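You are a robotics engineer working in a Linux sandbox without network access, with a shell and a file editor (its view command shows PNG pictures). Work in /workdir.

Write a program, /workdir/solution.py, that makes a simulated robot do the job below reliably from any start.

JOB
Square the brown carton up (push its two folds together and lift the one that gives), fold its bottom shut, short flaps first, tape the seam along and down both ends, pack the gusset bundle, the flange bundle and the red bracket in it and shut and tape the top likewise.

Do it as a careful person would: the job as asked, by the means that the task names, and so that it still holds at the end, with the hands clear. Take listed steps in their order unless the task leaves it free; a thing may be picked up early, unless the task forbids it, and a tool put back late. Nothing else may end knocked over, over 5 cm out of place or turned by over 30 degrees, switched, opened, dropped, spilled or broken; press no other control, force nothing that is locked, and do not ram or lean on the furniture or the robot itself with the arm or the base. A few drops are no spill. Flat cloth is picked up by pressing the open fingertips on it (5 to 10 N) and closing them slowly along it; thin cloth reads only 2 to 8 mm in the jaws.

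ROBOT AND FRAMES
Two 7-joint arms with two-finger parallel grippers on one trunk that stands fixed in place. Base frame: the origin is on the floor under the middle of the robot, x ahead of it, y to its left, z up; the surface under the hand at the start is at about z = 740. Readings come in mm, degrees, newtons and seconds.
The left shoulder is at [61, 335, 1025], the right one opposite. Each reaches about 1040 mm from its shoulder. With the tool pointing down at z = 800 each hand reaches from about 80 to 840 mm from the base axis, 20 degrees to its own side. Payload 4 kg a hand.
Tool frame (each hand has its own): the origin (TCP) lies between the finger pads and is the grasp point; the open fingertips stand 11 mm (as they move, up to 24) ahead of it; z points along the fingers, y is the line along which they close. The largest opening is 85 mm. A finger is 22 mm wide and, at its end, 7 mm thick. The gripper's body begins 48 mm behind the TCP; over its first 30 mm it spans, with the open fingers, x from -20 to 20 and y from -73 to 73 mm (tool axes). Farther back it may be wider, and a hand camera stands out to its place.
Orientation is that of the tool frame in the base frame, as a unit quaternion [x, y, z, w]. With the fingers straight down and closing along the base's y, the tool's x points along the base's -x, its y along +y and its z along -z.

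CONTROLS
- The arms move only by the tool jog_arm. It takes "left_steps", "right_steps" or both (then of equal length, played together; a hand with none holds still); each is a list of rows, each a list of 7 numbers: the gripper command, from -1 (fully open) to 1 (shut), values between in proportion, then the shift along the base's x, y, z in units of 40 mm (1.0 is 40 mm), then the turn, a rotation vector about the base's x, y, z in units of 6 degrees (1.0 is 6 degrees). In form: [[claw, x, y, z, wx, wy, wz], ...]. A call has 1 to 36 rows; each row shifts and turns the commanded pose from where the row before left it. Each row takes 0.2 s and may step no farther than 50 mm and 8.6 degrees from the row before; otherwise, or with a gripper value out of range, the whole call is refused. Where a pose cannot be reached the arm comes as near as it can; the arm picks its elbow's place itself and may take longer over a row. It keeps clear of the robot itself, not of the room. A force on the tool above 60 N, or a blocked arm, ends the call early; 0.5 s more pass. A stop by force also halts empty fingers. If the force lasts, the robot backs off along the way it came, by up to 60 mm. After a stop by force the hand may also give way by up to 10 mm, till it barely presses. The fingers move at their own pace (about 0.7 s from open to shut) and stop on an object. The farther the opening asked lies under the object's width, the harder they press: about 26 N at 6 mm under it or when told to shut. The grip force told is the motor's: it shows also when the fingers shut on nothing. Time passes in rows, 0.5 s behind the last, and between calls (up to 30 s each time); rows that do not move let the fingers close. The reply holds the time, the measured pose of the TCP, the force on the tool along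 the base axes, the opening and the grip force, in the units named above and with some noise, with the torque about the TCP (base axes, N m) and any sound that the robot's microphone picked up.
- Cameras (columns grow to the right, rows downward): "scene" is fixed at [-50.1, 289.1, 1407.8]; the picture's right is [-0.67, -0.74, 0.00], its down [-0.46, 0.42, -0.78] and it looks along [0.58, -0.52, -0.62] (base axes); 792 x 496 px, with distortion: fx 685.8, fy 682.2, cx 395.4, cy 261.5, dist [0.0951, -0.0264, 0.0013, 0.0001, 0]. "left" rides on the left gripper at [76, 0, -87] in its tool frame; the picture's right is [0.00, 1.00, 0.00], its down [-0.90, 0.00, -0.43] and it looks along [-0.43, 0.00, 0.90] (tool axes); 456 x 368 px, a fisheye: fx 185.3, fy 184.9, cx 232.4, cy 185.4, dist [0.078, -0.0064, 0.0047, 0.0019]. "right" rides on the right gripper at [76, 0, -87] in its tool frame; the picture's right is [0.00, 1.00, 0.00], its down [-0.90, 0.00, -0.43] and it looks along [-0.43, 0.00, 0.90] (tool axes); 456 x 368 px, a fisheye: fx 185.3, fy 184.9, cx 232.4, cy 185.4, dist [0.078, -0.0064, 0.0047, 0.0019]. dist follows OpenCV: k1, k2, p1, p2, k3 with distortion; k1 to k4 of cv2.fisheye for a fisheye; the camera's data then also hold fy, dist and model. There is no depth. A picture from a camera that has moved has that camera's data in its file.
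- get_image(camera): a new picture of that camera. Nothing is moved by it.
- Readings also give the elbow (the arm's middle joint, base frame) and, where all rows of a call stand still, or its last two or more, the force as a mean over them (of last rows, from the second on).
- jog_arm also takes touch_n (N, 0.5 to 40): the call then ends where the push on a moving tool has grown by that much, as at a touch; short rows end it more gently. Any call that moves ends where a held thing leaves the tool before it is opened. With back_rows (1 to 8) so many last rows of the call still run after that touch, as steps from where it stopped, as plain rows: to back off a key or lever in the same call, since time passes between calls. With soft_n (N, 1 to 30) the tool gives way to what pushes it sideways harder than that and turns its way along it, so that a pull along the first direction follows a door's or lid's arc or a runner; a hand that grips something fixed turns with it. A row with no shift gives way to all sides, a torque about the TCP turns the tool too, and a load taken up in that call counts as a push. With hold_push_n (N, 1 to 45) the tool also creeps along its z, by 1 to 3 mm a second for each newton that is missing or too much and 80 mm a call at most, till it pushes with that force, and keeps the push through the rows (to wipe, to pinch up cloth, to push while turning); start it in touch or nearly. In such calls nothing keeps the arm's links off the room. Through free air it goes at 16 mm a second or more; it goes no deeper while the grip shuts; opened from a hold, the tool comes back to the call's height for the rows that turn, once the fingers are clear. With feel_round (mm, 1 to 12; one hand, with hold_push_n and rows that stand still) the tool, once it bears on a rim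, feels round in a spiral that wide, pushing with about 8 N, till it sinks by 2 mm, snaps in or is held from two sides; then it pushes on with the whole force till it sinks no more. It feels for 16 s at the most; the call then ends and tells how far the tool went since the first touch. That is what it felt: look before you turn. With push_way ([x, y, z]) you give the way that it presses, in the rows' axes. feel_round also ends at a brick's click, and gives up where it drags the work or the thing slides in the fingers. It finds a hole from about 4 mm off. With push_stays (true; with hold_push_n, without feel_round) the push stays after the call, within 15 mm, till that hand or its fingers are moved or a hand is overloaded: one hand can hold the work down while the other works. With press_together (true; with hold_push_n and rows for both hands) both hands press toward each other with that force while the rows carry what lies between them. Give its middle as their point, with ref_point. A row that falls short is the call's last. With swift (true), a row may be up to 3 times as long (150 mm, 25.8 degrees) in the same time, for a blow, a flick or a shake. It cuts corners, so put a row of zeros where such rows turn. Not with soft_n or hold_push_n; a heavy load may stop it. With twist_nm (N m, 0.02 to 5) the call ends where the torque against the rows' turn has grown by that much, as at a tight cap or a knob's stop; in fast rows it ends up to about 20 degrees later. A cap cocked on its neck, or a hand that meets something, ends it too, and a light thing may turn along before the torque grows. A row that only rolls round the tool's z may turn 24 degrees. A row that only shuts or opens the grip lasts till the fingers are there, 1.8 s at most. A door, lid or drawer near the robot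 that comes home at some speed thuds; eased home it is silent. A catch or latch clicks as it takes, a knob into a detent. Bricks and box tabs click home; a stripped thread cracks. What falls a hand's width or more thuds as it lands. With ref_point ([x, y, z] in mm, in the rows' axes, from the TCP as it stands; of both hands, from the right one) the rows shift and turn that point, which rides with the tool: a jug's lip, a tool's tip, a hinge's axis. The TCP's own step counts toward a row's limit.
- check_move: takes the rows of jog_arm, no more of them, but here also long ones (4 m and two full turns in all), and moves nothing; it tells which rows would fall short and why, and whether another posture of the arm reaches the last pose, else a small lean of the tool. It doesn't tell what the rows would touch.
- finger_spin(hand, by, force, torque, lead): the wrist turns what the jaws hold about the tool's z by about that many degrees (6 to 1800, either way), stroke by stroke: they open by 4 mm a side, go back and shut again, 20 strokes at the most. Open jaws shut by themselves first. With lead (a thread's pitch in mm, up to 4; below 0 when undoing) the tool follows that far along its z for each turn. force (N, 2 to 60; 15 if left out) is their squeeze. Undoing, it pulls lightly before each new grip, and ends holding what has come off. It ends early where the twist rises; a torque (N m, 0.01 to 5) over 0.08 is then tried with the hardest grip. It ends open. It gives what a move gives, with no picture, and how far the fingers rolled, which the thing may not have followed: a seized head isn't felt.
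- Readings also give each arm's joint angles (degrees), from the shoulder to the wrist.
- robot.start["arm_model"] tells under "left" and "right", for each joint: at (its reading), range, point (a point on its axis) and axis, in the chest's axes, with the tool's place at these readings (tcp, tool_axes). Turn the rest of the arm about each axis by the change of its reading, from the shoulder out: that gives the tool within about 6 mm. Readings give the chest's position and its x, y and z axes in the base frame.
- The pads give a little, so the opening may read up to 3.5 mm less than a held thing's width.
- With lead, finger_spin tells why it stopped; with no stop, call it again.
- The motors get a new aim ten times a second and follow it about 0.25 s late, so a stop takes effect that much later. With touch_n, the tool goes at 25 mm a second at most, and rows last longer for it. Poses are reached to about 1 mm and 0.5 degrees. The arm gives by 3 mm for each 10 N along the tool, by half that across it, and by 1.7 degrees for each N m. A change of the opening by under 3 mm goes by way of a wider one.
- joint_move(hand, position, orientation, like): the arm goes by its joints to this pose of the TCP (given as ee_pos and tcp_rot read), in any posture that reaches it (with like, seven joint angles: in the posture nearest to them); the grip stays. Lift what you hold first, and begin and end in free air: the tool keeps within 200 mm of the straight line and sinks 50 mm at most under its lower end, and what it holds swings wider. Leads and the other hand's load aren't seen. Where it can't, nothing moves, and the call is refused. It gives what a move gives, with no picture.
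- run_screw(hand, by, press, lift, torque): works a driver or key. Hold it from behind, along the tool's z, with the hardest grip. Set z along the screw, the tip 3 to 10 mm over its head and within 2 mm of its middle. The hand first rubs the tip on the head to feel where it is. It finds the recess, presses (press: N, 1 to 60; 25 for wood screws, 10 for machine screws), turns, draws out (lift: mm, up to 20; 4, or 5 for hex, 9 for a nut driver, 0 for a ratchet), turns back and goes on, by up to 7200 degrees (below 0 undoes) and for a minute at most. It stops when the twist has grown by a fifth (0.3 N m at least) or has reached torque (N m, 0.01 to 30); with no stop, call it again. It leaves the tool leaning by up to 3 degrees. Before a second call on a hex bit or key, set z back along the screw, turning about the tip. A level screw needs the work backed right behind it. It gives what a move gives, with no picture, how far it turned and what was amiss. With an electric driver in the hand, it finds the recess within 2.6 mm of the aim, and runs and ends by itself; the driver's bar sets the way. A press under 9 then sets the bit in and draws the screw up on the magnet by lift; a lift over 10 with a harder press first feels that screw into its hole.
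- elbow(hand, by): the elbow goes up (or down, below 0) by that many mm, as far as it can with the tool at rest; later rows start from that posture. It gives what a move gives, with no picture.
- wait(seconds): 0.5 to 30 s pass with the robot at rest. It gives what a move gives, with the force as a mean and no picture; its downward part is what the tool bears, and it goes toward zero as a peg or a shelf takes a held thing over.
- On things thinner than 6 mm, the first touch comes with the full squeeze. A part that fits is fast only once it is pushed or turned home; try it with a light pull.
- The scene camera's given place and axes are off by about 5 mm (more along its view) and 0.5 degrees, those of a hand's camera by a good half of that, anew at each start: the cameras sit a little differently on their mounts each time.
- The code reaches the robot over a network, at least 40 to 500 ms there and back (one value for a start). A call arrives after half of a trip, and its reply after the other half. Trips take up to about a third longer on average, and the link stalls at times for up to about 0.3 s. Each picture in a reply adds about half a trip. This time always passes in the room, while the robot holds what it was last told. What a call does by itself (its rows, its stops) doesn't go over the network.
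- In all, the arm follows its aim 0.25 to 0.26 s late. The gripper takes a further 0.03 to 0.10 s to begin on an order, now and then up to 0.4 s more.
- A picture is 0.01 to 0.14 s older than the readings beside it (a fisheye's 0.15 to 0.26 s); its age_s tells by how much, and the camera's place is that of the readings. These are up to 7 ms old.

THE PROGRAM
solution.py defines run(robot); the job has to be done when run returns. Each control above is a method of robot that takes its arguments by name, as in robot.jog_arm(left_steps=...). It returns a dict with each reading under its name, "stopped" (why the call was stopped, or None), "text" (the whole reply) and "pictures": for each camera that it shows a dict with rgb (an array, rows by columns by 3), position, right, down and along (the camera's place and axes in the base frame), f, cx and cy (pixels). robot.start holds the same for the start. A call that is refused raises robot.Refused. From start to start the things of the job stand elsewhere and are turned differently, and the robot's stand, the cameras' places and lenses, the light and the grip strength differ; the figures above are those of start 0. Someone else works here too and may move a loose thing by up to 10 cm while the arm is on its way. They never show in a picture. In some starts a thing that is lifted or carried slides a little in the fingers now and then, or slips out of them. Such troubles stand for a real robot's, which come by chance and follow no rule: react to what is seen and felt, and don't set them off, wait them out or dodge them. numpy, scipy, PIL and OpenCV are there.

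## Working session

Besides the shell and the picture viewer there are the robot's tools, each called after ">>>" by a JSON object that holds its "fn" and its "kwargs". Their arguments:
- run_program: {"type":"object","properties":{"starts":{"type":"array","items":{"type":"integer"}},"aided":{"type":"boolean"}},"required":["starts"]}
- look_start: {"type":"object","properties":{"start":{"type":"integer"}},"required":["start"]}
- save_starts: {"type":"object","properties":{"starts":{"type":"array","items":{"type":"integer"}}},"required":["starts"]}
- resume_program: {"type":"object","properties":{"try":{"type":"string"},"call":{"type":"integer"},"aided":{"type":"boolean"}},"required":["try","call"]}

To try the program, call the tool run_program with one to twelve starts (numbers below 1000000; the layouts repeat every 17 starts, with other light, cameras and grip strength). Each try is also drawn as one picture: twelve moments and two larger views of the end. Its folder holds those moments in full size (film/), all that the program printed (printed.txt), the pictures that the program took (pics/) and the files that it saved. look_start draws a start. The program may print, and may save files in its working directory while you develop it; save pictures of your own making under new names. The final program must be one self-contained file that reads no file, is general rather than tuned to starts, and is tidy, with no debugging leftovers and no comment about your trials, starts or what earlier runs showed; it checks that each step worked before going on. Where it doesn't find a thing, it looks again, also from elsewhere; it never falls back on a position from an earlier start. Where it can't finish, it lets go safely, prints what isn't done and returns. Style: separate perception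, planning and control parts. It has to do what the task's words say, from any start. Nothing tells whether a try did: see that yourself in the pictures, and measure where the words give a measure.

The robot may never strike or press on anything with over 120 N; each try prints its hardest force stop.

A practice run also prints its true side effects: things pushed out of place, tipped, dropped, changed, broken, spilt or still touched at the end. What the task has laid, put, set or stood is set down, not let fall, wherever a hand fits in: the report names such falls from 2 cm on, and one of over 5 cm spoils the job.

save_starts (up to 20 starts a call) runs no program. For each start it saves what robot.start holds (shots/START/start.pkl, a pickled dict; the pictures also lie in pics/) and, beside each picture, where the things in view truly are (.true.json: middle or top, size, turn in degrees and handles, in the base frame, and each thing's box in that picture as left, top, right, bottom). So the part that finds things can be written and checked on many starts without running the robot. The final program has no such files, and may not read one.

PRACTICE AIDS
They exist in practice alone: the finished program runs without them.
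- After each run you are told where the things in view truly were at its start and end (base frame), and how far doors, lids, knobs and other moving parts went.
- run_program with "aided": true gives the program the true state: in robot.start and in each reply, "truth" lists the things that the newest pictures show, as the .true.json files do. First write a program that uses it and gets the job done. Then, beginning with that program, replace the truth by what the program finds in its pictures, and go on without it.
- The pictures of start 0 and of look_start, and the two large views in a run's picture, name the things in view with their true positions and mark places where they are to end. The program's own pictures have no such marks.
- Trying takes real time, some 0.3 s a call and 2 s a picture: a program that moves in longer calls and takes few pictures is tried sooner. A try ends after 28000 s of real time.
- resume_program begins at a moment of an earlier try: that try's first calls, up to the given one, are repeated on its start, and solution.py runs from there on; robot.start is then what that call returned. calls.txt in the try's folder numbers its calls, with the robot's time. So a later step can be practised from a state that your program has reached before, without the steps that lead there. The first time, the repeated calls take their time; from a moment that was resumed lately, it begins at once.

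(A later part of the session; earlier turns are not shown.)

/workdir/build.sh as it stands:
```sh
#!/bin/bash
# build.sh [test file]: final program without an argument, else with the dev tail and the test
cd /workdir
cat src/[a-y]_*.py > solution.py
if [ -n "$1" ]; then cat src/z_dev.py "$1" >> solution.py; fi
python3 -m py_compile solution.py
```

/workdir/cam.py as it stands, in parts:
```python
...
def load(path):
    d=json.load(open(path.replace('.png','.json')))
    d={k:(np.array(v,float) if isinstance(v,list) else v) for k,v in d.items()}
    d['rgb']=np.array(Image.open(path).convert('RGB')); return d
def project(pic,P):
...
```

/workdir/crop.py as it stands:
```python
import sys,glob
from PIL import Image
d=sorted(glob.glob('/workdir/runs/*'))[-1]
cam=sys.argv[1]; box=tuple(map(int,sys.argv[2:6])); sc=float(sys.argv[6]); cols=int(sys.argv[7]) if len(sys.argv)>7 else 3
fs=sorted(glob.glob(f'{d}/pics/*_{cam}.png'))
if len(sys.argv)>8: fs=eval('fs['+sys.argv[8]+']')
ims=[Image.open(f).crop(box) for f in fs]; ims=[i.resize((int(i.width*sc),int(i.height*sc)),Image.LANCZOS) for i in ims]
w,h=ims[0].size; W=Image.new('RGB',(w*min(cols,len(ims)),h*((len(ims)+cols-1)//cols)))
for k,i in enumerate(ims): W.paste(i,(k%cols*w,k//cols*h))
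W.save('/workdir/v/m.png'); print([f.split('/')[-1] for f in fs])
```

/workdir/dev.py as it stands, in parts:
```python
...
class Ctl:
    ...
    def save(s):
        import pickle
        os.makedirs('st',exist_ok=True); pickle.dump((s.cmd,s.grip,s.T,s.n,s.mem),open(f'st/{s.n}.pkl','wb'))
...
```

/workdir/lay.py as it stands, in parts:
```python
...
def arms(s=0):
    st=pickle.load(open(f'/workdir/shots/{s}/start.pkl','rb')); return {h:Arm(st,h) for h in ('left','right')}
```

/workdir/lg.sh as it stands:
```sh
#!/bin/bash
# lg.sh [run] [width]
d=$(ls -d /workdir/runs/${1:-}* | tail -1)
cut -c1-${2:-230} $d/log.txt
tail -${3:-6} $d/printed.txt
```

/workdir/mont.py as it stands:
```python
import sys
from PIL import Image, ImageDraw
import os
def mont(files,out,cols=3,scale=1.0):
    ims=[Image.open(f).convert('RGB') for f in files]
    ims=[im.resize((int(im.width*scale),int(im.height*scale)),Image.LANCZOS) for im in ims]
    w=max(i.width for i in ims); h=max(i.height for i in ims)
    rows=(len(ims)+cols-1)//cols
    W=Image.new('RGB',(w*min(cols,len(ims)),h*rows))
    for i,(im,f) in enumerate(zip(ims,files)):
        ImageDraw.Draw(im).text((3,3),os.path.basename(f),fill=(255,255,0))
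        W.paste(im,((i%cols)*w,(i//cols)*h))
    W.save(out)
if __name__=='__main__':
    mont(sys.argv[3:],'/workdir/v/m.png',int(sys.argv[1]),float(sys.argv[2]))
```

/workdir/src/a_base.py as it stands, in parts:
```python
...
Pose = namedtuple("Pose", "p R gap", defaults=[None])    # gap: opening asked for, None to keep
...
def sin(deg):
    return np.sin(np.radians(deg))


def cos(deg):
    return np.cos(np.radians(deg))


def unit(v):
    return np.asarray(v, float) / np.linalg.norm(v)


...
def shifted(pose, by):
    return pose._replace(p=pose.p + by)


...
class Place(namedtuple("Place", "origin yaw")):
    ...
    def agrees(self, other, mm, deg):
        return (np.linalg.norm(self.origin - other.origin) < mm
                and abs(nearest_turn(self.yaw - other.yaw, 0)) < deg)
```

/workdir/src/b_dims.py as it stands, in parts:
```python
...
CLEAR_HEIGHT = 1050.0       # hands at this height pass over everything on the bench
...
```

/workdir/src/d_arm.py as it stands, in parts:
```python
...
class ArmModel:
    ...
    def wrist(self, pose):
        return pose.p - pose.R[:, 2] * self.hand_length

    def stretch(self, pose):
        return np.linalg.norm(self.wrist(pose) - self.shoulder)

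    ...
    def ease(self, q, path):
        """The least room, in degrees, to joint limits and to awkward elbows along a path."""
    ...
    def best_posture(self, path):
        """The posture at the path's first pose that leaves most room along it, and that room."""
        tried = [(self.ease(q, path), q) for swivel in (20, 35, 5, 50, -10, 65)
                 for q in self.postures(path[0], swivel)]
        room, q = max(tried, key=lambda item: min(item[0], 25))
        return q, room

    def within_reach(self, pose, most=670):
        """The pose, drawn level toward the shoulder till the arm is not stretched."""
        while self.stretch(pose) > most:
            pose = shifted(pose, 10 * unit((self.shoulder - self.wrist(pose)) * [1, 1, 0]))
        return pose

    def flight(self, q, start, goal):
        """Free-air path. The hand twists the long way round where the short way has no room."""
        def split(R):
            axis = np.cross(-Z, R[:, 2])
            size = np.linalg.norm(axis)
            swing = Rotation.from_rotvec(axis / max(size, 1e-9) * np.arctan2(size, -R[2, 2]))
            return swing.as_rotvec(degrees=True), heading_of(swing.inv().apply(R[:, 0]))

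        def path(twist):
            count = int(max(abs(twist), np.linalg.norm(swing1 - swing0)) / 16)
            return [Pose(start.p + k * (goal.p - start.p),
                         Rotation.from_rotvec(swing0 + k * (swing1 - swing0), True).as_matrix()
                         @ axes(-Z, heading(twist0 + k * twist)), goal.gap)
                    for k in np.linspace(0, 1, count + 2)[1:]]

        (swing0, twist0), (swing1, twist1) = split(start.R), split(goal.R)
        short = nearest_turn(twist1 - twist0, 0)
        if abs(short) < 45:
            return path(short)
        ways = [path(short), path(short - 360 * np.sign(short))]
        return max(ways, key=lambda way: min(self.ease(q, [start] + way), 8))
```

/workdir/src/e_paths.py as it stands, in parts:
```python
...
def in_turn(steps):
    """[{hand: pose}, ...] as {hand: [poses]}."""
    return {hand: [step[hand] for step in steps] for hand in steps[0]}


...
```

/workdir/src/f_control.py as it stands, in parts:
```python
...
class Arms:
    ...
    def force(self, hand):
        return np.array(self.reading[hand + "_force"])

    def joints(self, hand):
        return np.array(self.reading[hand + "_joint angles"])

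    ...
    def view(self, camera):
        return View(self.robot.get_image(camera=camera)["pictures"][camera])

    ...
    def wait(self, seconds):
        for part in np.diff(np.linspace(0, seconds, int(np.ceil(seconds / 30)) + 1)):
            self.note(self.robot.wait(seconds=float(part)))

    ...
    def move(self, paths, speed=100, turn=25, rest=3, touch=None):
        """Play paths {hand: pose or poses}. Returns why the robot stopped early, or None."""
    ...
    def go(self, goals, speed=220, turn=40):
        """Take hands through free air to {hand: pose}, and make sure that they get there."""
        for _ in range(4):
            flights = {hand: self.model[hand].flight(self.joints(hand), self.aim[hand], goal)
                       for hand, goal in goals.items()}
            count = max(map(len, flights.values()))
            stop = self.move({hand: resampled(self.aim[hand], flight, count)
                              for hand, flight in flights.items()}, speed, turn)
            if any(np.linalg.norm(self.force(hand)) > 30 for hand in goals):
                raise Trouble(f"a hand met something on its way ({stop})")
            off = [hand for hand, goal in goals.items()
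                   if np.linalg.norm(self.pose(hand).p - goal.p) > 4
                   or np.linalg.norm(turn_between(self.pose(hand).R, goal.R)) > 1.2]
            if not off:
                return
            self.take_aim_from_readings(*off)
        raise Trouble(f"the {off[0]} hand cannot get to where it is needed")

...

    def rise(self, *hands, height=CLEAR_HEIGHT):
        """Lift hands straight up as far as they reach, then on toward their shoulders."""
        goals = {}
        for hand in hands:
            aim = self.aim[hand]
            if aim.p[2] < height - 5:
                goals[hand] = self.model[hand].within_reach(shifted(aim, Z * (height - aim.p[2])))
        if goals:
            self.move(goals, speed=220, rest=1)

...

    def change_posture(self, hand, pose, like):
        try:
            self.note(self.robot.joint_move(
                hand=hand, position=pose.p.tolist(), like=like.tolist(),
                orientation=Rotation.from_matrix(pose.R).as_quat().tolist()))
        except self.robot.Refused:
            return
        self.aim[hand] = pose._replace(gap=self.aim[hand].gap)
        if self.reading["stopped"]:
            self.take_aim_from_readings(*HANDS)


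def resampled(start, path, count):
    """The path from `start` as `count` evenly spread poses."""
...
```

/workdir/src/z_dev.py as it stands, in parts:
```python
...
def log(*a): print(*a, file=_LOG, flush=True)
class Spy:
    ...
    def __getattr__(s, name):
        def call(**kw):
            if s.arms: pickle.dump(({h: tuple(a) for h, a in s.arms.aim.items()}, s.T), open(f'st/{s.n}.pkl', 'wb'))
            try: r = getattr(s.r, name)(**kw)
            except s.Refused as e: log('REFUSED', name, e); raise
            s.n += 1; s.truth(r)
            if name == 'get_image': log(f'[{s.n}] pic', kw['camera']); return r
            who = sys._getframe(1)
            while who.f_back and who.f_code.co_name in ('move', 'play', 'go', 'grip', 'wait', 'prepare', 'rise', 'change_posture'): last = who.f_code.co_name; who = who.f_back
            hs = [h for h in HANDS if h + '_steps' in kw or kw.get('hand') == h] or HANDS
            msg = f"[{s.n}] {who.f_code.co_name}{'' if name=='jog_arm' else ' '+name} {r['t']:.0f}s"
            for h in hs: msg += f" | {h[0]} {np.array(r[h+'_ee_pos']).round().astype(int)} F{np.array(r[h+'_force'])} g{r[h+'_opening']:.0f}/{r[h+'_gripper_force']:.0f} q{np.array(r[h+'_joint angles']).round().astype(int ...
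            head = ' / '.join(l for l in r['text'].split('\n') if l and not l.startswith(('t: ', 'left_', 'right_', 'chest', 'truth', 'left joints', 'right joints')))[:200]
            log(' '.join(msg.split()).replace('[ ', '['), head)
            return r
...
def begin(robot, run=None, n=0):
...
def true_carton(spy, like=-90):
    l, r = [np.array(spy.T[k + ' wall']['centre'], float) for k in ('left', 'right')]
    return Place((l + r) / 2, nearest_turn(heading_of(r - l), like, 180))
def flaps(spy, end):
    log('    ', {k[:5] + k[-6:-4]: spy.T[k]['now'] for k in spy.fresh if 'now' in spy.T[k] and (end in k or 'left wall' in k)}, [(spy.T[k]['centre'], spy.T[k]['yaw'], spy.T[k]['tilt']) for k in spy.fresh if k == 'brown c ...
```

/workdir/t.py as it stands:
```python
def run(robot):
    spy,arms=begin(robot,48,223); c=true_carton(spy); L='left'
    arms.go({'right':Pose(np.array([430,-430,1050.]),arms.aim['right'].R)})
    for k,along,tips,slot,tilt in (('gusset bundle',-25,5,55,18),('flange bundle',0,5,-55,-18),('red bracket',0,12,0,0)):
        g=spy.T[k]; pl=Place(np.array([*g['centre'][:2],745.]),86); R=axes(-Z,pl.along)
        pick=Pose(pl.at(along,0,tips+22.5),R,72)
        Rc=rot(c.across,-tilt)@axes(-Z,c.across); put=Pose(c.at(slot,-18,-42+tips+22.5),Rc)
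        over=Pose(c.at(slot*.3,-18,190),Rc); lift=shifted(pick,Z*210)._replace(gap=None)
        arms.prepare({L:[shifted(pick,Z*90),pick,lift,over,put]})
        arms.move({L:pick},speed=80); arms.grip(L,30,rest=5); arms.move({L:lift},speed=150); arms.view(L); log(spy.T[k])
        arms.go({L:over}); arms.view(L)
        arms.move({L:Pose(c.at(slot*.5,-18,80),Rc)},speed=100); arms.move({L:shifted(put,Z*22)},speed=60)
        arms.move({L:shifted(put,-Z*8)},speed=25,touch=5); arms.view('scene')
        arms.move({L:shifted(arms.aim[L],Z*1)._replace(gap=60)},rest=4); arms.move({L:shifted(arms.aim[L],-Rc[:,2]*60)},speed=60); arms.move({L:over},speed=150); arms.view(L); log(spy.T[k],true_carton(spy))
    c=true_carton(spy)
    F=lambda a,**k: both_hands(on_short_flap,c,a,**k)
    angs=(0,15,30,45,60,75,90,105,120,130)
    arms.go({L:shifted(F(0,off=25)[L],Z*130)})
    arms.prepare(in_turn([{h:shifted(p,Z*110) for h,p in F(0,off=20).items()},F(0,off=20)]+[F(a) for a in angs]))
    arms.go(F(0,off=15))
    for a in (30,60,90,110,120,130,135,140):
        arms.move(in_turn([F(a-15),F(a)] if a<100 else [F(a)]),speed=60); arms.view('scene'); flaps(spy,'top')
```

>>> {"fn": "resume_program", "kwargs": {"try": "048_start10", "call": 223, "aided": true}}

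```text
start 10: the program ran to its end; ended at 603 s after 69 calls; force stops 4, the hardest at 70 N; side effects: pc carton left top is still touched; pc carton right top is still touched; picture: runs/049_start10/film.png
truly, at the start (base frame, mm): brown carton middle [458.0, -94.0, 742.0], turned -76.0 degrees; gusset bundle middle [661.0, 126.0, 754.0], turned 86.0 degrees; brown carton inside top [417.0, -104.0, 818.0], turned -76.0 degrees; flange bundle middle [567.0, 133.0, 757.0], turned 86.0 degrees; red bracket middle [472.0, 140.0, 763.0], turned 86.0 degrees; brown carton back wall middle [494.0, -240.0, 751.0], turned to 178.0 degrees (shut 90.0, open 0.0); brown carton back bottom flap middle [410.0, -260.0, 751.0], turned to 0.0 degrees (shut 90.0, open 0.0); green goods tray middle [567.0, 133.0, 745.0], turned 86.0 degrees; brown carton back top flap middle [577.0, -219.0, 751.0], turned to 0.0 degrees (shut 90.0, open 0.0); brown carton front bottom flap middle [374.0, -115.0, 742.0], turned to 0.0 degrees (shut 90.0, open 0.0); carton leaflet middle [754.0, -243.0, 873.0], turned -85.0 degrees; brown carton left wall middle [449.0, -60.0, 748.0], turned to 2.0 degrees (shut 90.0, open 0.0); brown carton front top flap middle [542.0, -74.0, 742.0], turned to 0.0 degrees (shut 90.0, open 0.0); brown carton left bottom flap middle [369.0, -80.0, 748.0], turned to 0.0 degrees (shut 90.0, open 0.0); red tape gun middle [450.0, -487.0, 769.0], turned 13.0 degrees; brown carton left top flap middle [530.0, -40.0, 748.0], turned to 0.0 degrees (shut 90.0, open 0.0)
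truly, at the end (base frame, mm): brown carton middle [560.0, -91.0, 790.0], turned -40.0 degrees; gusset bundle middle [588.0, -176.0, 756.0], turned 56.0 degrees; brown carton inside top [511.0, -150.0, 748.0], turned -40.0 degrees; flange bundle middle [431.0, -122.0, 759.0], turned 13.0 degrees; red bracket middle [505.0, -177.0, 767.0], turned -81.0 degrees; brown carton right top flap middle [578.0, -206.0, 805.0], turned to 139.8 degrees (shut 90.0, open 0.0); brown carton left top flap middle [444.0, -95.0, 805.0], turned to 139.4 degrees (shut 90.0, open 0.0); brown carton right wall middle [597.0, -222.0, 790.0], turned to 90.0 degrees (shut 90.0, open 0.0); brown carton left wall middle [425.0, -79.0, 790.0], turned to 90.0 degrees (shut 90.0, open 0.0); brown carton right bottom flap middle [568.0, -197.0, 745.0], turned to 89.8 degrees (shut 90.0, open 0.0); brown carton left bottom flap middle [454.0, -103.0, 745.0], turned to 89.8 degrees (shut 90.0, open 0.0); brown carton back wall middle [462.0, -209.0, 790.0], turned to 90.0 degrees (shut 90.0, open 0.0); brown carton front bottom flap middle [536.0, -121.0, 742.0], turned to 90.1 degrees (shut 90.0, open 0.0); brown carton back bottom flap middle [486.0, -180.0, 742.0], turned to 90.0 degrees (shut 90.0, open 0.0); brown carton front top flap middle [560.0, -91.0, 876.0], turned to -0.6 degrees (shut 90.0, open 0.0); brown carton back top flap middle [439.0, -238.0, 849.0], turned to -73.2 degrees (shut 90.0, open 0.0)
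truly, parts that move: brown carton back wall turns from 90 (shut) to 0 (open) degrees: 178 at the start, 90 to 178 on the way, 90 at the end; brown carton back bottom flap turns from 90 (shut) to 0 (open) degrees: 0 at the start, 0 to 90.6 on the way, 90 at the end; brown carton back top flap turns from 90 (shut) to 0 (open) degrees: 0 at the start, -117.2 to 1.4 on the way, -73.2 at the end; brown carton front bottom flap turns from 90 (shut) to 0 (open) degrees: 0 at the start, 0 to 90.7 on the way, 90.1 at the end; brown carton left wall turns from 90 (shut) to 0 (open) degrees: 2 at the start, 2 to 90 on the way, 90 at the end; brown carton front top flap turns from 90 (shut) to 0 (open) degrees: 0 at the start, -0.8 to 0.8 on the way, -0.6 at the end; brown carton left bottom flap turns from 90 (shut) to 0 (open) degrees: 0 at the start, 0 to 95.7 on the way, 89.8 at the end; brown carton left top flap turns from 90 (shut) to 0 (open) degrees: 0 at the start, -3.5 to 139.4 on the way, 139.4 at the end
```

```bash
cd /workdir; ./lg.sh | grep -v pic | sed -E 's/ q\[[^]]*\]//g' | cut -c1-170; python3 crop.py left 0 0 456 368 1 3
```

```text
no state
[224] run 485s | r [432 -431 1052] F[0.2 -1. 0.3] g85/0 
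[225] run 488s | l [661 102 861] F[-0.6 0.2 -0.5] g72/0 
[226] run 490s | l [661 103 773] F[0.4 0.4 0.4] g72/0 
[227] run 492s | l [661 102 773] F[-0.9 0. 0.3] g50/35 
[228] run 495s | l [662 103 982] F[0.1 0.2 -3.9] g50/35 
{'name': 'gusset bundle', 'centre': [663.0, 126.0, 963.0], 'size': [80.0, 50.0, 18.0], 'yaw': 87.0, 'tilt': 0, 'foot_top_z': [954.0, 972.0]}
[230] run 499s | l [428 -174 978] F[-0.9 -0.2 -2.9] g50/35 
[231] run 500s | l [423 -176 980] F[0.2 -0.3 -3. ] g50/35 
[233] run 503s | l [423 -187 872] F[0.8 0.3 -3.2] g50/35 
[234] run 505s | l [422 -213 799] F[0.2 0.3 -3.8] g50/35 
[235] run 507s | l [422 -213 783] F[0.4 0.1 -2.3] g50/35 stopped in row 6 (left hand): the force on the tool changed by as much as was asked; the commanded pose now lies 
[237] run 509s | l [422 -214 784] F[-0.3 -0.5 -0.3] g60/0 
[238] run 511s | l [421 -194 840] F[0.2 -0.1 -0.2] g60/0 
[239] run 513s | l [423 -177 979] F[0.2 0.8 0.6] g60/0 
{'name': 'gusset bundle', 'centre': [446.0, -221.0, 756.0], 'size': [80.0, 50.0, 18.0], 'yaw': -1.0, 'tilt': 0, 'foot_top_z': [747.0, 766.0]} Place(origin=array([ 443. , 
[241] run 518s | l [568 133 862] F[0.4 -0.1 0. ] g73/0 
[242] run 520s | l [568 132 772] F[-0.6 0. -0.7] g73/0 
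[243] run 522s | l [567 131 772] F[-0.3 -0.6 -0.3] g48/35 
[244] run 525s | l [568 132 982] F[-1.2 0. -3. ] g48/35 
{'name': 'flange bundle', 'centre': [568.0, 133.0, 967.0], 'size': [86.0, 48.0, 24.0], 'yaw': 86.0, 'tilt': 0, 'foot_top_z': [955.0, 979.0]}
[246] run 529s | l [426 -144 979] F[0.9 0.4 -3.4] g48/34 
[248] run 531s | l [420 -148 939] F[0.3 1. 3.8] g48/35 stops so far: 1, the hardest at 68 N / stopped in row 7 (left hand): the force on the tool passed its limit at 68 N
[249] run 532s | l [424 -142 932] F[-0.9 0.3 -2.8] g48/35 stops so far: 2, the hardest at 70 N / stopped in row 6 (left hand): the force on the tool passed its limit at 7
[250] run 535s | l [425 -134 903] F[1.5 1. -2.3] g48/35 stops so far: 2, the hardest at 70 N / stopped in row 8 (left hand): the force on the tool changed by as much as w
[252] run 536s | l [424 -135 904] F[0.7 -0.4 0.3] g60/0 stops so far: 2, the hardest at 70 N
[253] run 539s | l [424 -152 962] F[0. -0.5 0.3] g60/0 stops so far: 2, the hardest at 70 N
[254] run 540s | l [425 -143 980] F[-0.2 -0.2 0.3] g60/0 stops so far: 2, the hardest at 70 N
{'name': 'flange bundle', 'centre': [430.0, -134.0, 759.0], 'size': [86.0, 48.0, 24.0], 'yaw': 12.0, 'tilt': 0, 'foot_top_z': [747.0, 771.0]} Place(origin=array([ 508., -
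[256] run 543s | l [372 -58 1050] F[-0.3 -0.4 0.5] g60/0 stops so far: 2, the hardest at 70 N
[257] run joint_move 546s | l [472 140 1050] F[-0.1 -0.7 -0.2] g60/0 stops so far: 2, the hardest at 70 N
[258] run 548s | l [471 137 869] F[0.3 0. 0.2] g73/0 stops so far: 2, the hardest at 70 N
[259] run 550s | l [473 139 779] F[0.3 -0.6 -0.4] g73/0 stops so far: 2, the hardest at 70 N
[260] run 552s | l [473 139 779] F[-0.5 0.9 1.4] g48/35 stops so far: 2, the hardest at 70 N
[261] run 555s | l [472 142 989] F[0.9 -0.2 -2.7] g48/35 stops so far: 2, the hardest at 70 N
{'name': 'red bracket', 'centre': [472.0, 142.0, 974.0], 'size': [80.0, 48.0, 36.0], 'yaw': 86.0, 'tilt': 0, 'foot_top_z': [955.0, 992.0]}
[263] run 559s | l [423 -160 979] F[-0.7 0.6 -2.6] g48/34 stops so far: 2, the hardest at 70 N
[265] run 561s | l [411 -185 926] F[-0.1 -0.9 1.9] g48/35 stops so far: 3, the hardest at 70 N / stopped in row 8 (left hand): the force on the tool passed its limit at 6
[266] run 564s | l [420 -179 849] F[-0.1 -2.9 2.9] g49/34 stops so far: 4, the hardest at 70 N / stopped in row 12 (left hand): the force on the tool passed its limit at 
[267] run 565s | l [420 -179 851] F[0.2 -1.8 3. ] g49/34 stops so far: 4, the hardest at 70 N / stopped in row 3 (left hand): the force on the tool changed by as much as 
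[269] run 567s | l [420 -178 851] F[-0.5 0.1 3. ] g61/0 stops so far: 4, the hardest at 70 N
[270] run 569s | l [420 -176 911] F[-0.6 1. -0.5] g61/0 stops so far: 4, the hardest at 70 N
[271] run 571s | l [424 -157 978] F[0.6 -0.3 -0.5] g61/0 stops so far: 4, the hardest at 70 N
{'name': 'red bracket', 'centre': [420.0, -176.0, 859.0], 'size': [80.0, 48.0, 36.0], 'yaw': -2.0, 'tilt': 14, 'foot_top_z': [830.0, 887.0]} Place(origin=array([ 511. , -
[273] run 578s | l [389 -45 1034] F[-0.2 -0.7 -0.6] g0/28 stops so far: 4, the hardest at 70 N
[274] run 579s | l [388 -49 1036] F[-0.3 -0.3 -0.3] g0/28 stops so far: 4, the hardest at 70 N
[275] run 586s | l [393 -51 1016] F[0. -0.1 -0.1] g0/28 | r [628 -248 1016] F[0.2 -0.3 -0.5] g0/27 stops so far: 4, the hardest at 70 N
[276] run 588s | l [397 -56 907] F[-0.4 -0.1 0.1] g0/28 | r [626 -243 905] F[0.2 -0.3 -0.8] g0/27 stops so far: 4, the hardest at 70 N
[277] run 590s | l [429 -82 900] F[-4.5 2.3 0.8] g0/25 | r [594 -219 900] F[3.6 -3. 0.2] g0/25 stops so far: 4, the hardest at 70 N
     {'left p ': 28.5, 'rightp ': 27.7, 'left t ': 90.0, 'frontp ': -0.6, 'back p ': -75.7} [([560.0, -91.0, 790.0], -40.0, 90)]
[279] run 592s | l [445 -95 881] F[-3.2 1.8 2.6] g0/25 | r [578 -206 882] F[0.6 -1.8 1.2] g0/25 stops so far: 4, the hardest at 70 N
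     {'left p ': 58.4, 'rightp ': 57.5, 'left t ': 90.0, 'frontp ': -0.6, 'back p ': -73.3} [([560.0, -91.0, 790.0], -40.0, 90)]
[281] run 594s | l [467 -114 863] F[-1.2 -0.6 3.3] g0/25 | r [555 -186 864] F[1.7 -1.6 2.7] g0/25 stops so far: 4, the hardest at 70 N
     {'left p ': 89.0, 'rightp ': 87.9, 'left t ': 90.0, 'frontp ': -0.6, 'back p ': -73.2} [([560.0, -91.0, 790.0], -40.0, 90)]
[283] run 596s | l [466 -113 845] F[0.4 -1.9 3. ] g0/25 | r [557 -187 844] F[0.4 0.7 3.1] g0/25 stops so far: 4, the hardest at 70 N
     {'left p ': 107.8, 'rightp ': 108.3, 'left t ': 90.0, 'frontp ': -0.6, 'back p ': -73.2} [([560.0, -91.0, 790.0], -40.0, 90)]
[285] run 598s | l [464 -109 836] F[1. -2.3 1.8] g0/25 | r [559 -189 835] F[0. 0.4 2.5] g0/25 stops so far: 4, the hardest at 70 N
     {'left p ': 117.5, 'rightp ': 118.4, 'left t ': 90.0, 'frontp ': -0.6, 'back p ': -73.2} [([560.0, -91.0, 790.0], -40.0, 90)]
[287] run 599s | l [460 -106 828] F[2.1 -2.2 1.6] g0/25 | r [562 -192 827] F[-0.4 2.4 3. ] g0/25 stops so far: 4, the hardest at 70 N
     {'left p ': 128.3, 'rightp ': 128.3, 'left t ': 90.0, 'frontp ': -0.6, 'back p ': -73.2} [([560.0, -91.0, 790.0], -40.0, 90)]
[289] run 601s | l [458 -104 823] F[1.8 0.5 1.7] g0/25 | r [565 -195 822] F[-0.2 1.5 1.4] g0/25 stops so far: 4, the hardest at 70 N
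     {'rightp ': 134.6, 'left p ': 133.7, 'left t ': 90.0, 'frontp ': -0.6, 'back p ': -73.2} [([560.0, -91.0, 790.0], -40.0, 90)]
[291] run 602s | l [454 -102 820] F[1.9 -1.1 1. ] g0/25 | r [568 -197 818] F[-0.1 1.8 2. ] g0/25 stops so far: 4, the hardest at 70 N
     {'rightp ': 139.8, 'left p ': 139.4, 'left t ': 90.0, 'frontp ': -0.6, 'back p ': -73.2} [([560.0, -91.0, 790.0], -40.0, 90)]
['275_left.png', '281_left.png', '284_left.png', '293_left.png', '298_left.png', '300_left.png', '309_left.png', '316_left.png', '318_left.png', '327_left.png']
```

```bash
cd /workdir; grep -n "Place(" runs/049*/log.txt | cut -c120-260; python3 mont.py 3 1 runs/049*/pics/{281,284,293,298,300}_left.png
```

```text
t_top_z': [747.0, 766.0]} Place(origin=array([ 443. , -159.5,  790. ]), yaw=np.float64(-90.51384971635414))
t_top_z': [747.0, 771.0]} Place(origin=array([ 508., -157.,  790.]), yaw=np.float64(-39.217607677635954))
_top_z': [830.0, 887.0]} Place(origin=array([ 511. , -150.5,  790. ]), yaw=np.float64(-39.73997778432903))
```

View /workdir/v/m.png

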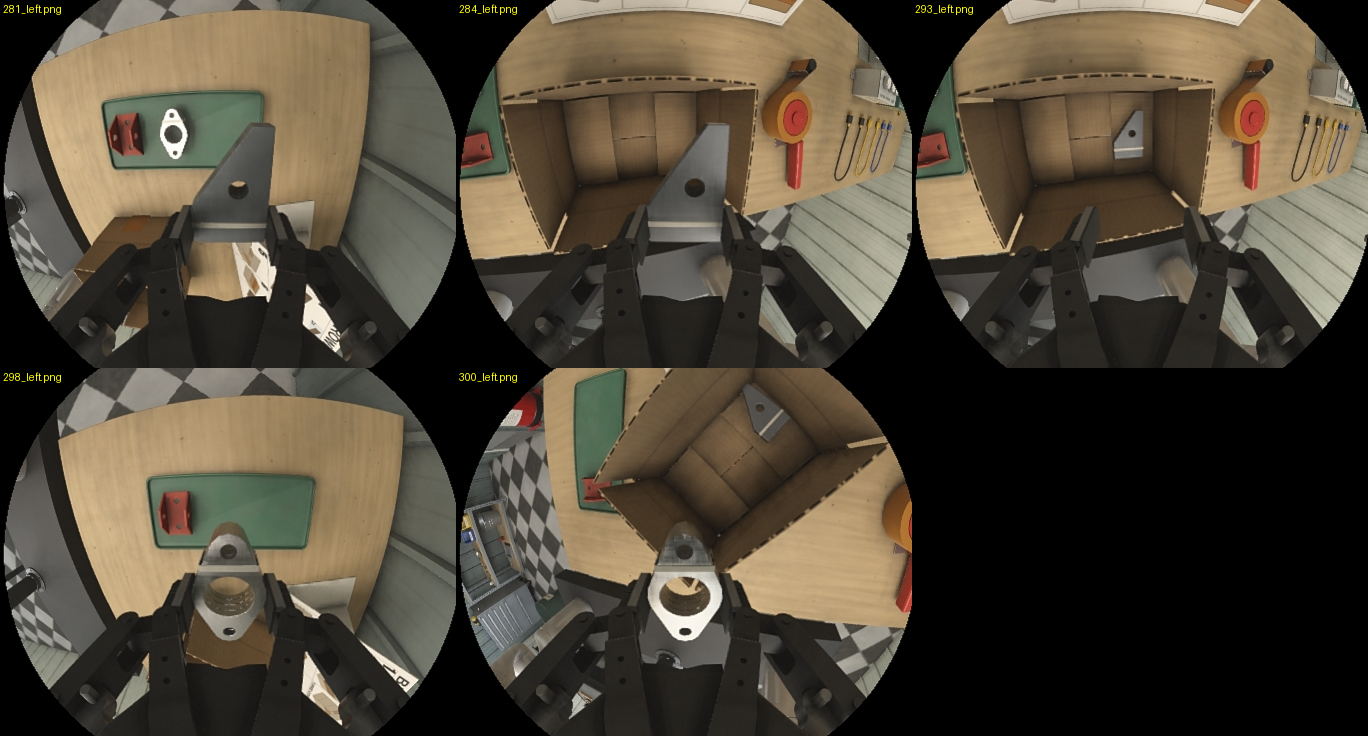

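```bash
cd /workdir; cat > v/t3.py <<'E'
import sys; sys.path.insert(0,'/workdir')
from cam import *
import glob
def box(o,yaw,z):
    c,s=np.cos(np.radians(yaw)),np.sin(np.radians(yaw))
    P=np.array([[-114,-79],[114,-79],[114,79],[-114,79],[-114,-79]],float); P=np.concatenate([np.linspace(a,b,15) for a,b in zip(P[:-1],P[1:])])
    return np.c_[o[0]+P[:,0]*c-P[:,1]*s,o[1]+P[:,0]*s+P[:,1]*c,np.full(len(P),z)]
d=glob.glob('runs/049*')[0]; out=[]
for n in (281,298):
    p=load(f'{d}/pics/{n}_left.png'); im=cv2.resize(p['rgb'],None,fx=2,fy=2)
    for o,y,col in (((443,-160),-90,(0,255,0)),((508,-157),-39,(255,0,0))):
        for z in (740,912): cv2.polylines(im,[(project(p,box(o,y,z))*2).astype(np.int32)],False,col,1)
    out.append(im[350:,100:800])
Image.fromarray(np.hstack(out)).save('v/m.png')
E
python3 v/t3.py; cat runs/049*/printed.txt | head; sed -n 238,248p runs/049*/calls.txt
```

```text
238 510.9 s jog_arm
239 513.1 s jog_arm
240 513.2 s get_image
241 517.6 s jog_arm
242 520.0 s jog_arm
243 522.3 s jog_arm
244 524.9 s jog_arm
245 525.0 s get_image
246 528.6 s jog_arm
247 528.8 s get_image
248 530.7 s jog_arm
```

View /workdir/v/m.png

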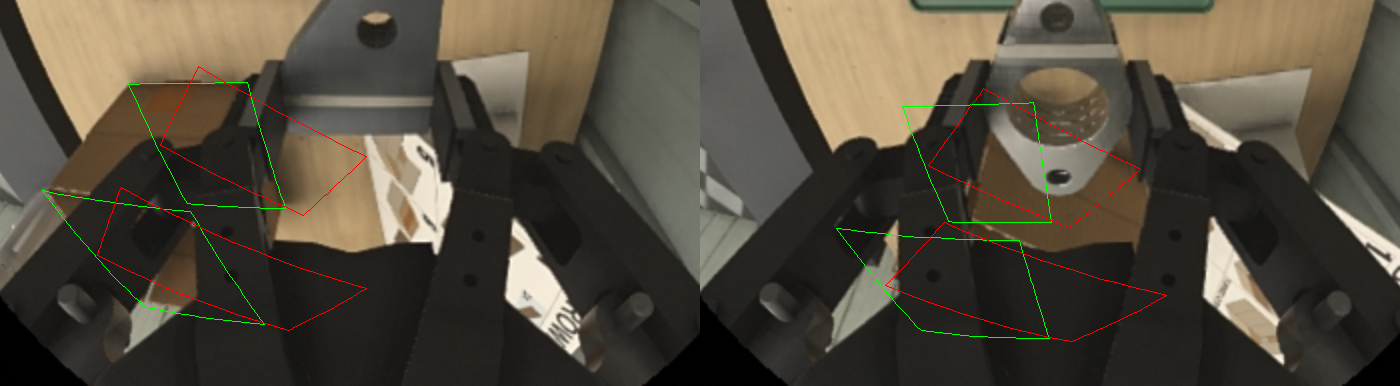

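```bash
cd /workdir; python3 - <<'E'
s=open('src/f_control.py').read()
i=s.index('    def rise('); j=s.index('    def change_posture')
s=s[:i]+'''    def rise(self, *hands):
        """Lift hands to where they pass over everything on the bench."""
        goals = {hand: self.model[hand].raised(self.aim[hand]) for hand in hands
                 if self.aim[hand].p[2] < CLEAR_HEIGHT - 20}
        if goals:
            self.move(goals, speed=220, rest=0)

    def prepare(self, paths):
        """Take hands over the top to the first of {hand: poses}, in postures that suit them all."""
        self.rise(*paths)
        highs = {hand: self.model[hand].raised(path[0]) for hand, path in paths.items()}
        for hand, path in paths.items():
            model, q, aim = self.model[hand], self.joints(hand), self.aim[hand]
            room = model.ease(q, [aim, *model.flight(q, aim, highs[hand]), *path])
            if room < 10:
                posture, best = model.best_posture([highs[hand], *path])
                if best > room + 2:
                    self.change_posture(hand, highs[hand], posture)
        self.fly(highs, rest=0)
        self.go({hand: path[0] for hand, path in paths.items()})

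'''+s[j:]
i=s.index('    def go('); j=s.index('            if any(np.linalg.norm(self.force')
s=s[:i]+'''    def fly(self, goals, speed=220, turn=40, rest=3):
        flights = {hand: self.model[hand].flight(self.joints(hand), self.aim[hand], goal)
                   for hand, goal in goals.items()}
        count = max(map(len, flights.values()))
        return self.move({hand: resampled(self.aim[hand], flight, count)
                          for hand, flight in flights.items()}, speed, turn, rest)

    def go(self, goals, **options):
        """Take hands through free air to {hand: pose}, and make sure that they get there."""
        for _ in range(4):
            stop = self.fly(goals, **options)
'''+s[j:]
s=s.replace("if any(np.linalg.norm(self.force(hand)) > 30 for hand in goals):",'if stop and "limit" in stop:')
open('src/f_control.py','w').write(s)
s=open('src/d_arm.py').read()
i=s.index('    def within_reach('); j=s.index('    def flight(')
s=s[:i]+'''    def raised(self, pose):
        """The pose at a clear height, drawn toward the shoulder till the arm is not stretched."""
        pose = shifted(pose, Z * max(0.0, CLEAR_HEIGHT - pose.p[2]))
        for _ in range(40):
            if self.stretch(pose) > 685:
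                pose = shifted(pose, 10 * unit((self.shoulder - self.wrist(pose)) * [1, 1, 0]))
        return pose

'''+s[j:]
open('src/d_arm.py','w').write(s)
s=open('src/z_dev.py').read()
s=s.replace("'rise', 'change_posture')","'rise', 'change_posture', 'fly')").replace("'right joints')))[:200]","'right joints', 'stops so far')))[:110]")
open('src/z_dev.py','w').write(s)
s=open('t.py').read()
s=s.replace("begin(robot,48,223)","begin(robot,49,240)").replace("('gusset bundle',-25,5,55,18),","").replace("    arms.go({'right':Pose(np.array([430,-430,1050.]),arms.aim['right'].R)})\n","")
s=s.replace("arms.go({L:over}); arms.view(L)","arms.go({L:over}); arms.view(L); log(true_carton(spy)); assert true_carton(spy).agrees(c,6,3)")
s=s.replace("    arms.go({L:shifted(F(0,off=25)[L],Z*130)})\n","")
s=s[:s.index("    for a in (30,60")]+'''    arms.move(in_turn([F(a) for a in angs]),speed=60)
    for a in (134,138): arms.move(F(a),speed=60); arms.view('left'); flaps(spy,'top')
    arms.wait(60)
    arms.move(in_turn([F(a) for a in (120,100,80)]),speed=60); arms.view('left'); flaps(spy,'top'); arms.wait(20); arms.view('left'); flaps(spy,'top')
'''
open('t.py','w').write(s)
E
./build.sh t.py
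```

```text
(no output)
```

>>> {"fn": "resume_program", "kwargs": {"try": "049_start10", "call": 240, "aided": true}}

```text
start 10: the program ran to its end; ended at 680 s after 50 calls; force stops 0; side effects: none; picture: runs/050_start10/film.png
truly, at the start (base frame, mm): brown carton middle [458.0, -94.0, 742.0], turned -76.0 degrees; gusset bundle middle [661.0, 126.0, 754.0], turned 86.0 degrees; brown carton inside top [417.0, -104.0, 818.0], turned -76.0 degrees; flange bundle middle [567.0, 133.0, 757.0], turned 86.0 degrees; red bracket middle [472.0, 140.0, 763.0], turned 86.0 degrees; brown carton back wall middle [494.0, -240.0, 751.0], turned to 178.0 degrees (shut 90.0, open 0.0); brown carton back bottom flap middle [410.0, -260.0, 751.0], turned to 0.0 degrees (shut 90.0, open 0.0); green goods tray middle [567.0, 133.0, 745.0], turned 86.0 degrees; brown carton back top flap middle [577.0, -219.0, 751.0], turned to 0.0 degrees (shut 90.0, open 0.0); brown carton front bottom flap middle [374.0, -115.0, 742.0], turned to 0.0 degrees (shut 90.0, open 0.0); carton leaflet middle [754.0, -243.0, 873.0], turned -85.0 degrees; brown carton left wall middle [449.0, -60.0, 748.0], turned to 2.0 degrees (shut 90.0, open 0.0); brown carton front top flap middle [542.0, -74.0, 742.0], turned to 0.0 degrees (shut 90.0, open 0.0); brown carton left bottom flap middle [369.0, -80.0, 748.0], turned to 0.0 degrees (shut 90.0, open 0.0); red tape gun middle [450.0, -487.0, 769.0], turned 13.0 degrees; brown carton left top flap middle [530.0, -40.0, 748.0], turned to 0.0 degrees (shut 90.0, open 0.0)
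truly, at the end (base frame, mm): brown carton middle [521.0, -160.0, 790.0], turned -91.0 degrees; gusset bundle middle [446.0, -220.0, 756.0], turned -2.0 degrees; brown carton right top flap middle [443.0, -233.0, 838.0], turned to 83.8 degrees (shut 90.0, open 0.0); brown carton left top flap middle [445.0, -85.0, 839.0], turned to 83.1 degrees (shut 90.0, open 0.0); brown carton back top flap middle [367.0, -158.0, 876.0], turned to 0.1 degrees (shut 90.0, open 0.0); brown carton right wall middle [442.0, -271.0, 790.0], turned to 90.0 degrees (shut 90.0, open 0.0); brown carton left wall middle [445.0, -47.0, 790.0], turned to 90.0 degrees (shut 90.0, open 0.0); brown carton front top flap middle [522.0, -160.0, 876.0], turned to -1.4 degrees (shut 90.0, open 0.0); brown carton back wall middle [367.0, -158.0, 790.0], turned to 90.0 degrees (shut 90.0, open 0.0); brown carton right bottom flap middle [443.0, -233.0, 745.0], turned to 89.7 degrees (shut 90.0, open 0.0); red tape gun middle [445.0, -488.0, 769.0], turned 13.0 degrees; green goods tray middle [567.0, 133.0, 745.0], turned 86.0 degrees; carton leaflet middle [754.0, -243.0, 873.0], turned -85.0 degrees
truly, parts that move: brown carton back wall turns from 90 (shut) to 0 (open) degrees: 178 at the start, 90 to 178 on the way, 90 at the end; brown carton back bottom flap turns from 90 (shut) to 0 (open) degrees: 0 at the start, 0 to 90.4 on the way, 90 at the end; brown carton back top flap turns from 90 (shut) to 0 (open) degrees: 0 at the start, 0 to 1.3 on the way, 0.1 at the end; brown carton front bottom flap turns from 90 (shut) to 0 (open) degrees: 0 at the start, 0 to 90.6 on the way, 90 at the end; brown carton left wall turns from 90 (shut) to 0 (open) degrees: 2 at the start, 2 to 90 on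 the way, 90 at the end; brown carton front top flap turns from 90 (shut) to 0 (open) degrees: 0 at the start, -2.4 to 0.5 on the way, -1.4 at the end; brown carton left bottom flap turns from 90 (shut) to 0 (open) degrees: 0 at the start, 0 to 94.2 on the way, 89.7 at the end; brown carton left top flap turns from 90 (shut) to 0 (open) degrees: 0 at the start, 0 to 137 on the way, 83.1 at the end
```

```bash
cd /workdir; ./lg.sh | grep -v pic | sed -E 's/ q\[[^]]*\]//g' | cut -c1-230
```

```text
[241] run 514s | l [425 -176 1046] F[-0.2 0.6 -0.8] g60/0 
[242] run 518s | l [568 131 1048] F[-0.6 -0.5 0. ] g72/0 
[243] run 520s | l [566 132 859] F[0.3 0.4 1. ] g72/0 
[244] run 523s | l [568 133 771] F[0.7 0.1 -0.1] g72/0 
[245] run 525s | l [568 132 771] F[-2.2 -0.9 0.8] g48/35 
[246] run 527s | l [567 133 980] F[0.7 -0.2 -3.9] g48/35 
{'name': 'flange bundle', 'centre': [567.0, 133.0, 966.0], 'size': [86.0, 48.0, 24.0], 'yaw': 86.0, 'tilt': 0, 'foot_top_z': [954.0, 978.0]}
[248] run 531s | l [426 -144 980] F[0.2 0.1 -3.5] g48/35 
Place(origin=array([ 442.5, -159.5,  790. ]), yaw=np.float64(-90.2569300245035))
[250] run 534s | l [424 -133 868] F[-0.2 0.3 -3. ] g48/35 
[251] run 536s | l [424 -106 796] F[-1.1 -0.9 -2.7] g48/34 
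[252] run 538s | l [425 -106 780] F[-1.5 1.5 -0.7] g48/35 stopped in row 6 (left hand): the force on the tool changed by as much as was asked; the commanded pose now li
[254] run 540s | l [424 -106 780] F[-0.4 -0.1 0. ] g60/0 
[255] run 542s | l [425 -124 837] F[-0.8 -0.3 -0.1] g60/0 
[256] run 544s | l [424 -146 979] F[0.4 -0.5 0. ] g60/0 
{'name': 'flange bundle', 'centre': [425.0, -101.0, 759.0], 'size': [86.0, 48.0, 24.0], 'yaw': 0.0, 'tilt': 0, 'foot_top_z': [747.0, 771.0]} Place(origin=array([ 443.5, -159. ,  790. ]), yaw=np.float64(-90.76730831508969))
[258] run 546s | l [381 -76 1051] F[0. 0.3 0.1] g60/0 
[259] run joint_move 550s | l [472 140 1050] F[1.3 -0.5 0.1] g60/0 
[260] run 551s | l [472 140 1050] F[0.7 0.8 0. ] g72/0 
[261] run 553s | l [470 141 869] F[0.6 -1.2 0. ] g72/0 
[262] run 556s | l [472 140 779] F[0. 0.3 -0.3] g72/0 
[263] run 558s | l [472 140 779] F[0.4 -0.8 0.9] g48/35 
[264] run 560s | l [472 140 992] F[-0.5 0. -2.4] g48/35 
{'name': 'red bracket', 'centre': [472.0, 140.0, 976.0], 'size': [80.0, 48.0, 36.0], 'yaw': 86.0, 'tilt': 0, 'foot_top_z': [958.0, 994.0]}
[266] run 564s | l [425 -160 980] F[-0.2 0. -0.9] g48/34 
Place(origin=array([ 443.5, -159. ,  790. ]), yaw=np.float64(-90.76730831508969))
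[268] run 567s | l [424 -162 870] F[-0.5 0.2 -1.2] g48/35 
[269] run 569s | l [424 -160 806] F[0.8 -0.2 -1.8] g48/35 
[270] run 571s | l [424 -160 786] F[-0.8 -0.4 -1.6] g48/35 stopped in row 6 (left hand): the force on the tool changed by as much as was asked; the commanded pose now li
[272] run 573s | l [424 -161 787] F[0. -0.6 0.3] g60/0 
[273] run 575s | l [424 -160 847] F[0.3 1.5 -0.9] g60/0 
[274] run 577s | l [425 -160 979] F[-0.2 -0.7 0.2] g60/0 
{'name': 'red bracket', 'centre': [423.0, -160.0, 762.0], 'size': [80.0, 48.0, 36.0], 'yaw': 0.0, 'tilt': 0, 'foot_top_z': [744.0, 780.0]} Place(origin=array([ 443.5, -159. ,  790. ]), yaw=np.float64(-90.76730831508969))
[276] run 578s | l [413 -143 1050] F[0.1 0.7 -1.2] g60/0 
[277] run 584s | l [447 -5 1051] F[0.2 -1.1 0.4] g0/28 | r [441 -313 1050] F[0.1 -0.2 -0.5] g0/22 
[278] run 585s | l [446 -4 1016] F[-0.4 -0.2 0. ] g0/28 | r [440 -313 1016] F[-0.2 -0.1 0.1] g0/22 
[279] run 587s | l [445 -10 906] F[0.4 -0.5 0.3] g0/28 | r [442 -308 907] F[0.1 -0.8 0.3] g0/23 
[280] run 592s | l [446 -91 827] F[1.4 -2.4 1.7] g0/25 | r [442 -228 826] F[1.3 1.2 3.2] g0/25 
[281] run 593s | l [446 -88 823] F[0.3 -2.9 2. ] g0/25 | r [442 -231 823] F[-1. 1.4 1.1] g0/25 
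     {'rightp ': 134.9, 'left p ': 133.3, 'left t ': 90.0, 'frontp ': -1.5, 'back p ': 0.1} [([521.0, -160.0, 790.0], -91.0, 90)]
[283] run 595s | l [446 -86 821] F[0. -2. 0.9] g0/25 | r [442 -233 821] F[0.2 2.2 1.2] g0/25 
     {'rightp ': 138.2, 'left p ': 137.0, 'left t ': 90.0, 'frontp ': -1.5, 'back p ': 0.1} [([521.0, -160.0, 790.0], -91.0, 90)]
[285] run wait 626s | l [446 -86 822] F[-1.1 -1.4 0.7] g0/25 | r [442 -233 821] F[-0.5 2.6 0.5] g0/25 
[286] run wait 656s | l [446 -86 822] F[-0.2 -1.3 1.4] g0/25 | r [442 -233 821] F[0. 2.5 0.7] g0/25 
[287] run 659s | l [444 -101 872] F[0.6 -0.3 -0.5] g0/28 | r [441 -218 871] F[1.4 0.3 -0.4] g0/23 
     {'rightp ': 83.8, 'left p ': 83.1, 'back p ': 0.1, 'frontp ': -1.4, 'left t ': 90.0} [([521.0, -160.0, 790.0], -91.0, 90)]
[289] run wait 680s | l [444 -101 872] F[-0.2 -0.7 -0.6] g0/28 | r [441 -218 871] F[-0.3 0.2 0.7] g0/23 
     {'rightp ': 83.8, 'left p ': 83.1, 'back p ': 0.1, 'left t ': 90.0, 'frontp ': -1.4} [([521.0, -160.0, 790.0], -91.0, 90)]
```

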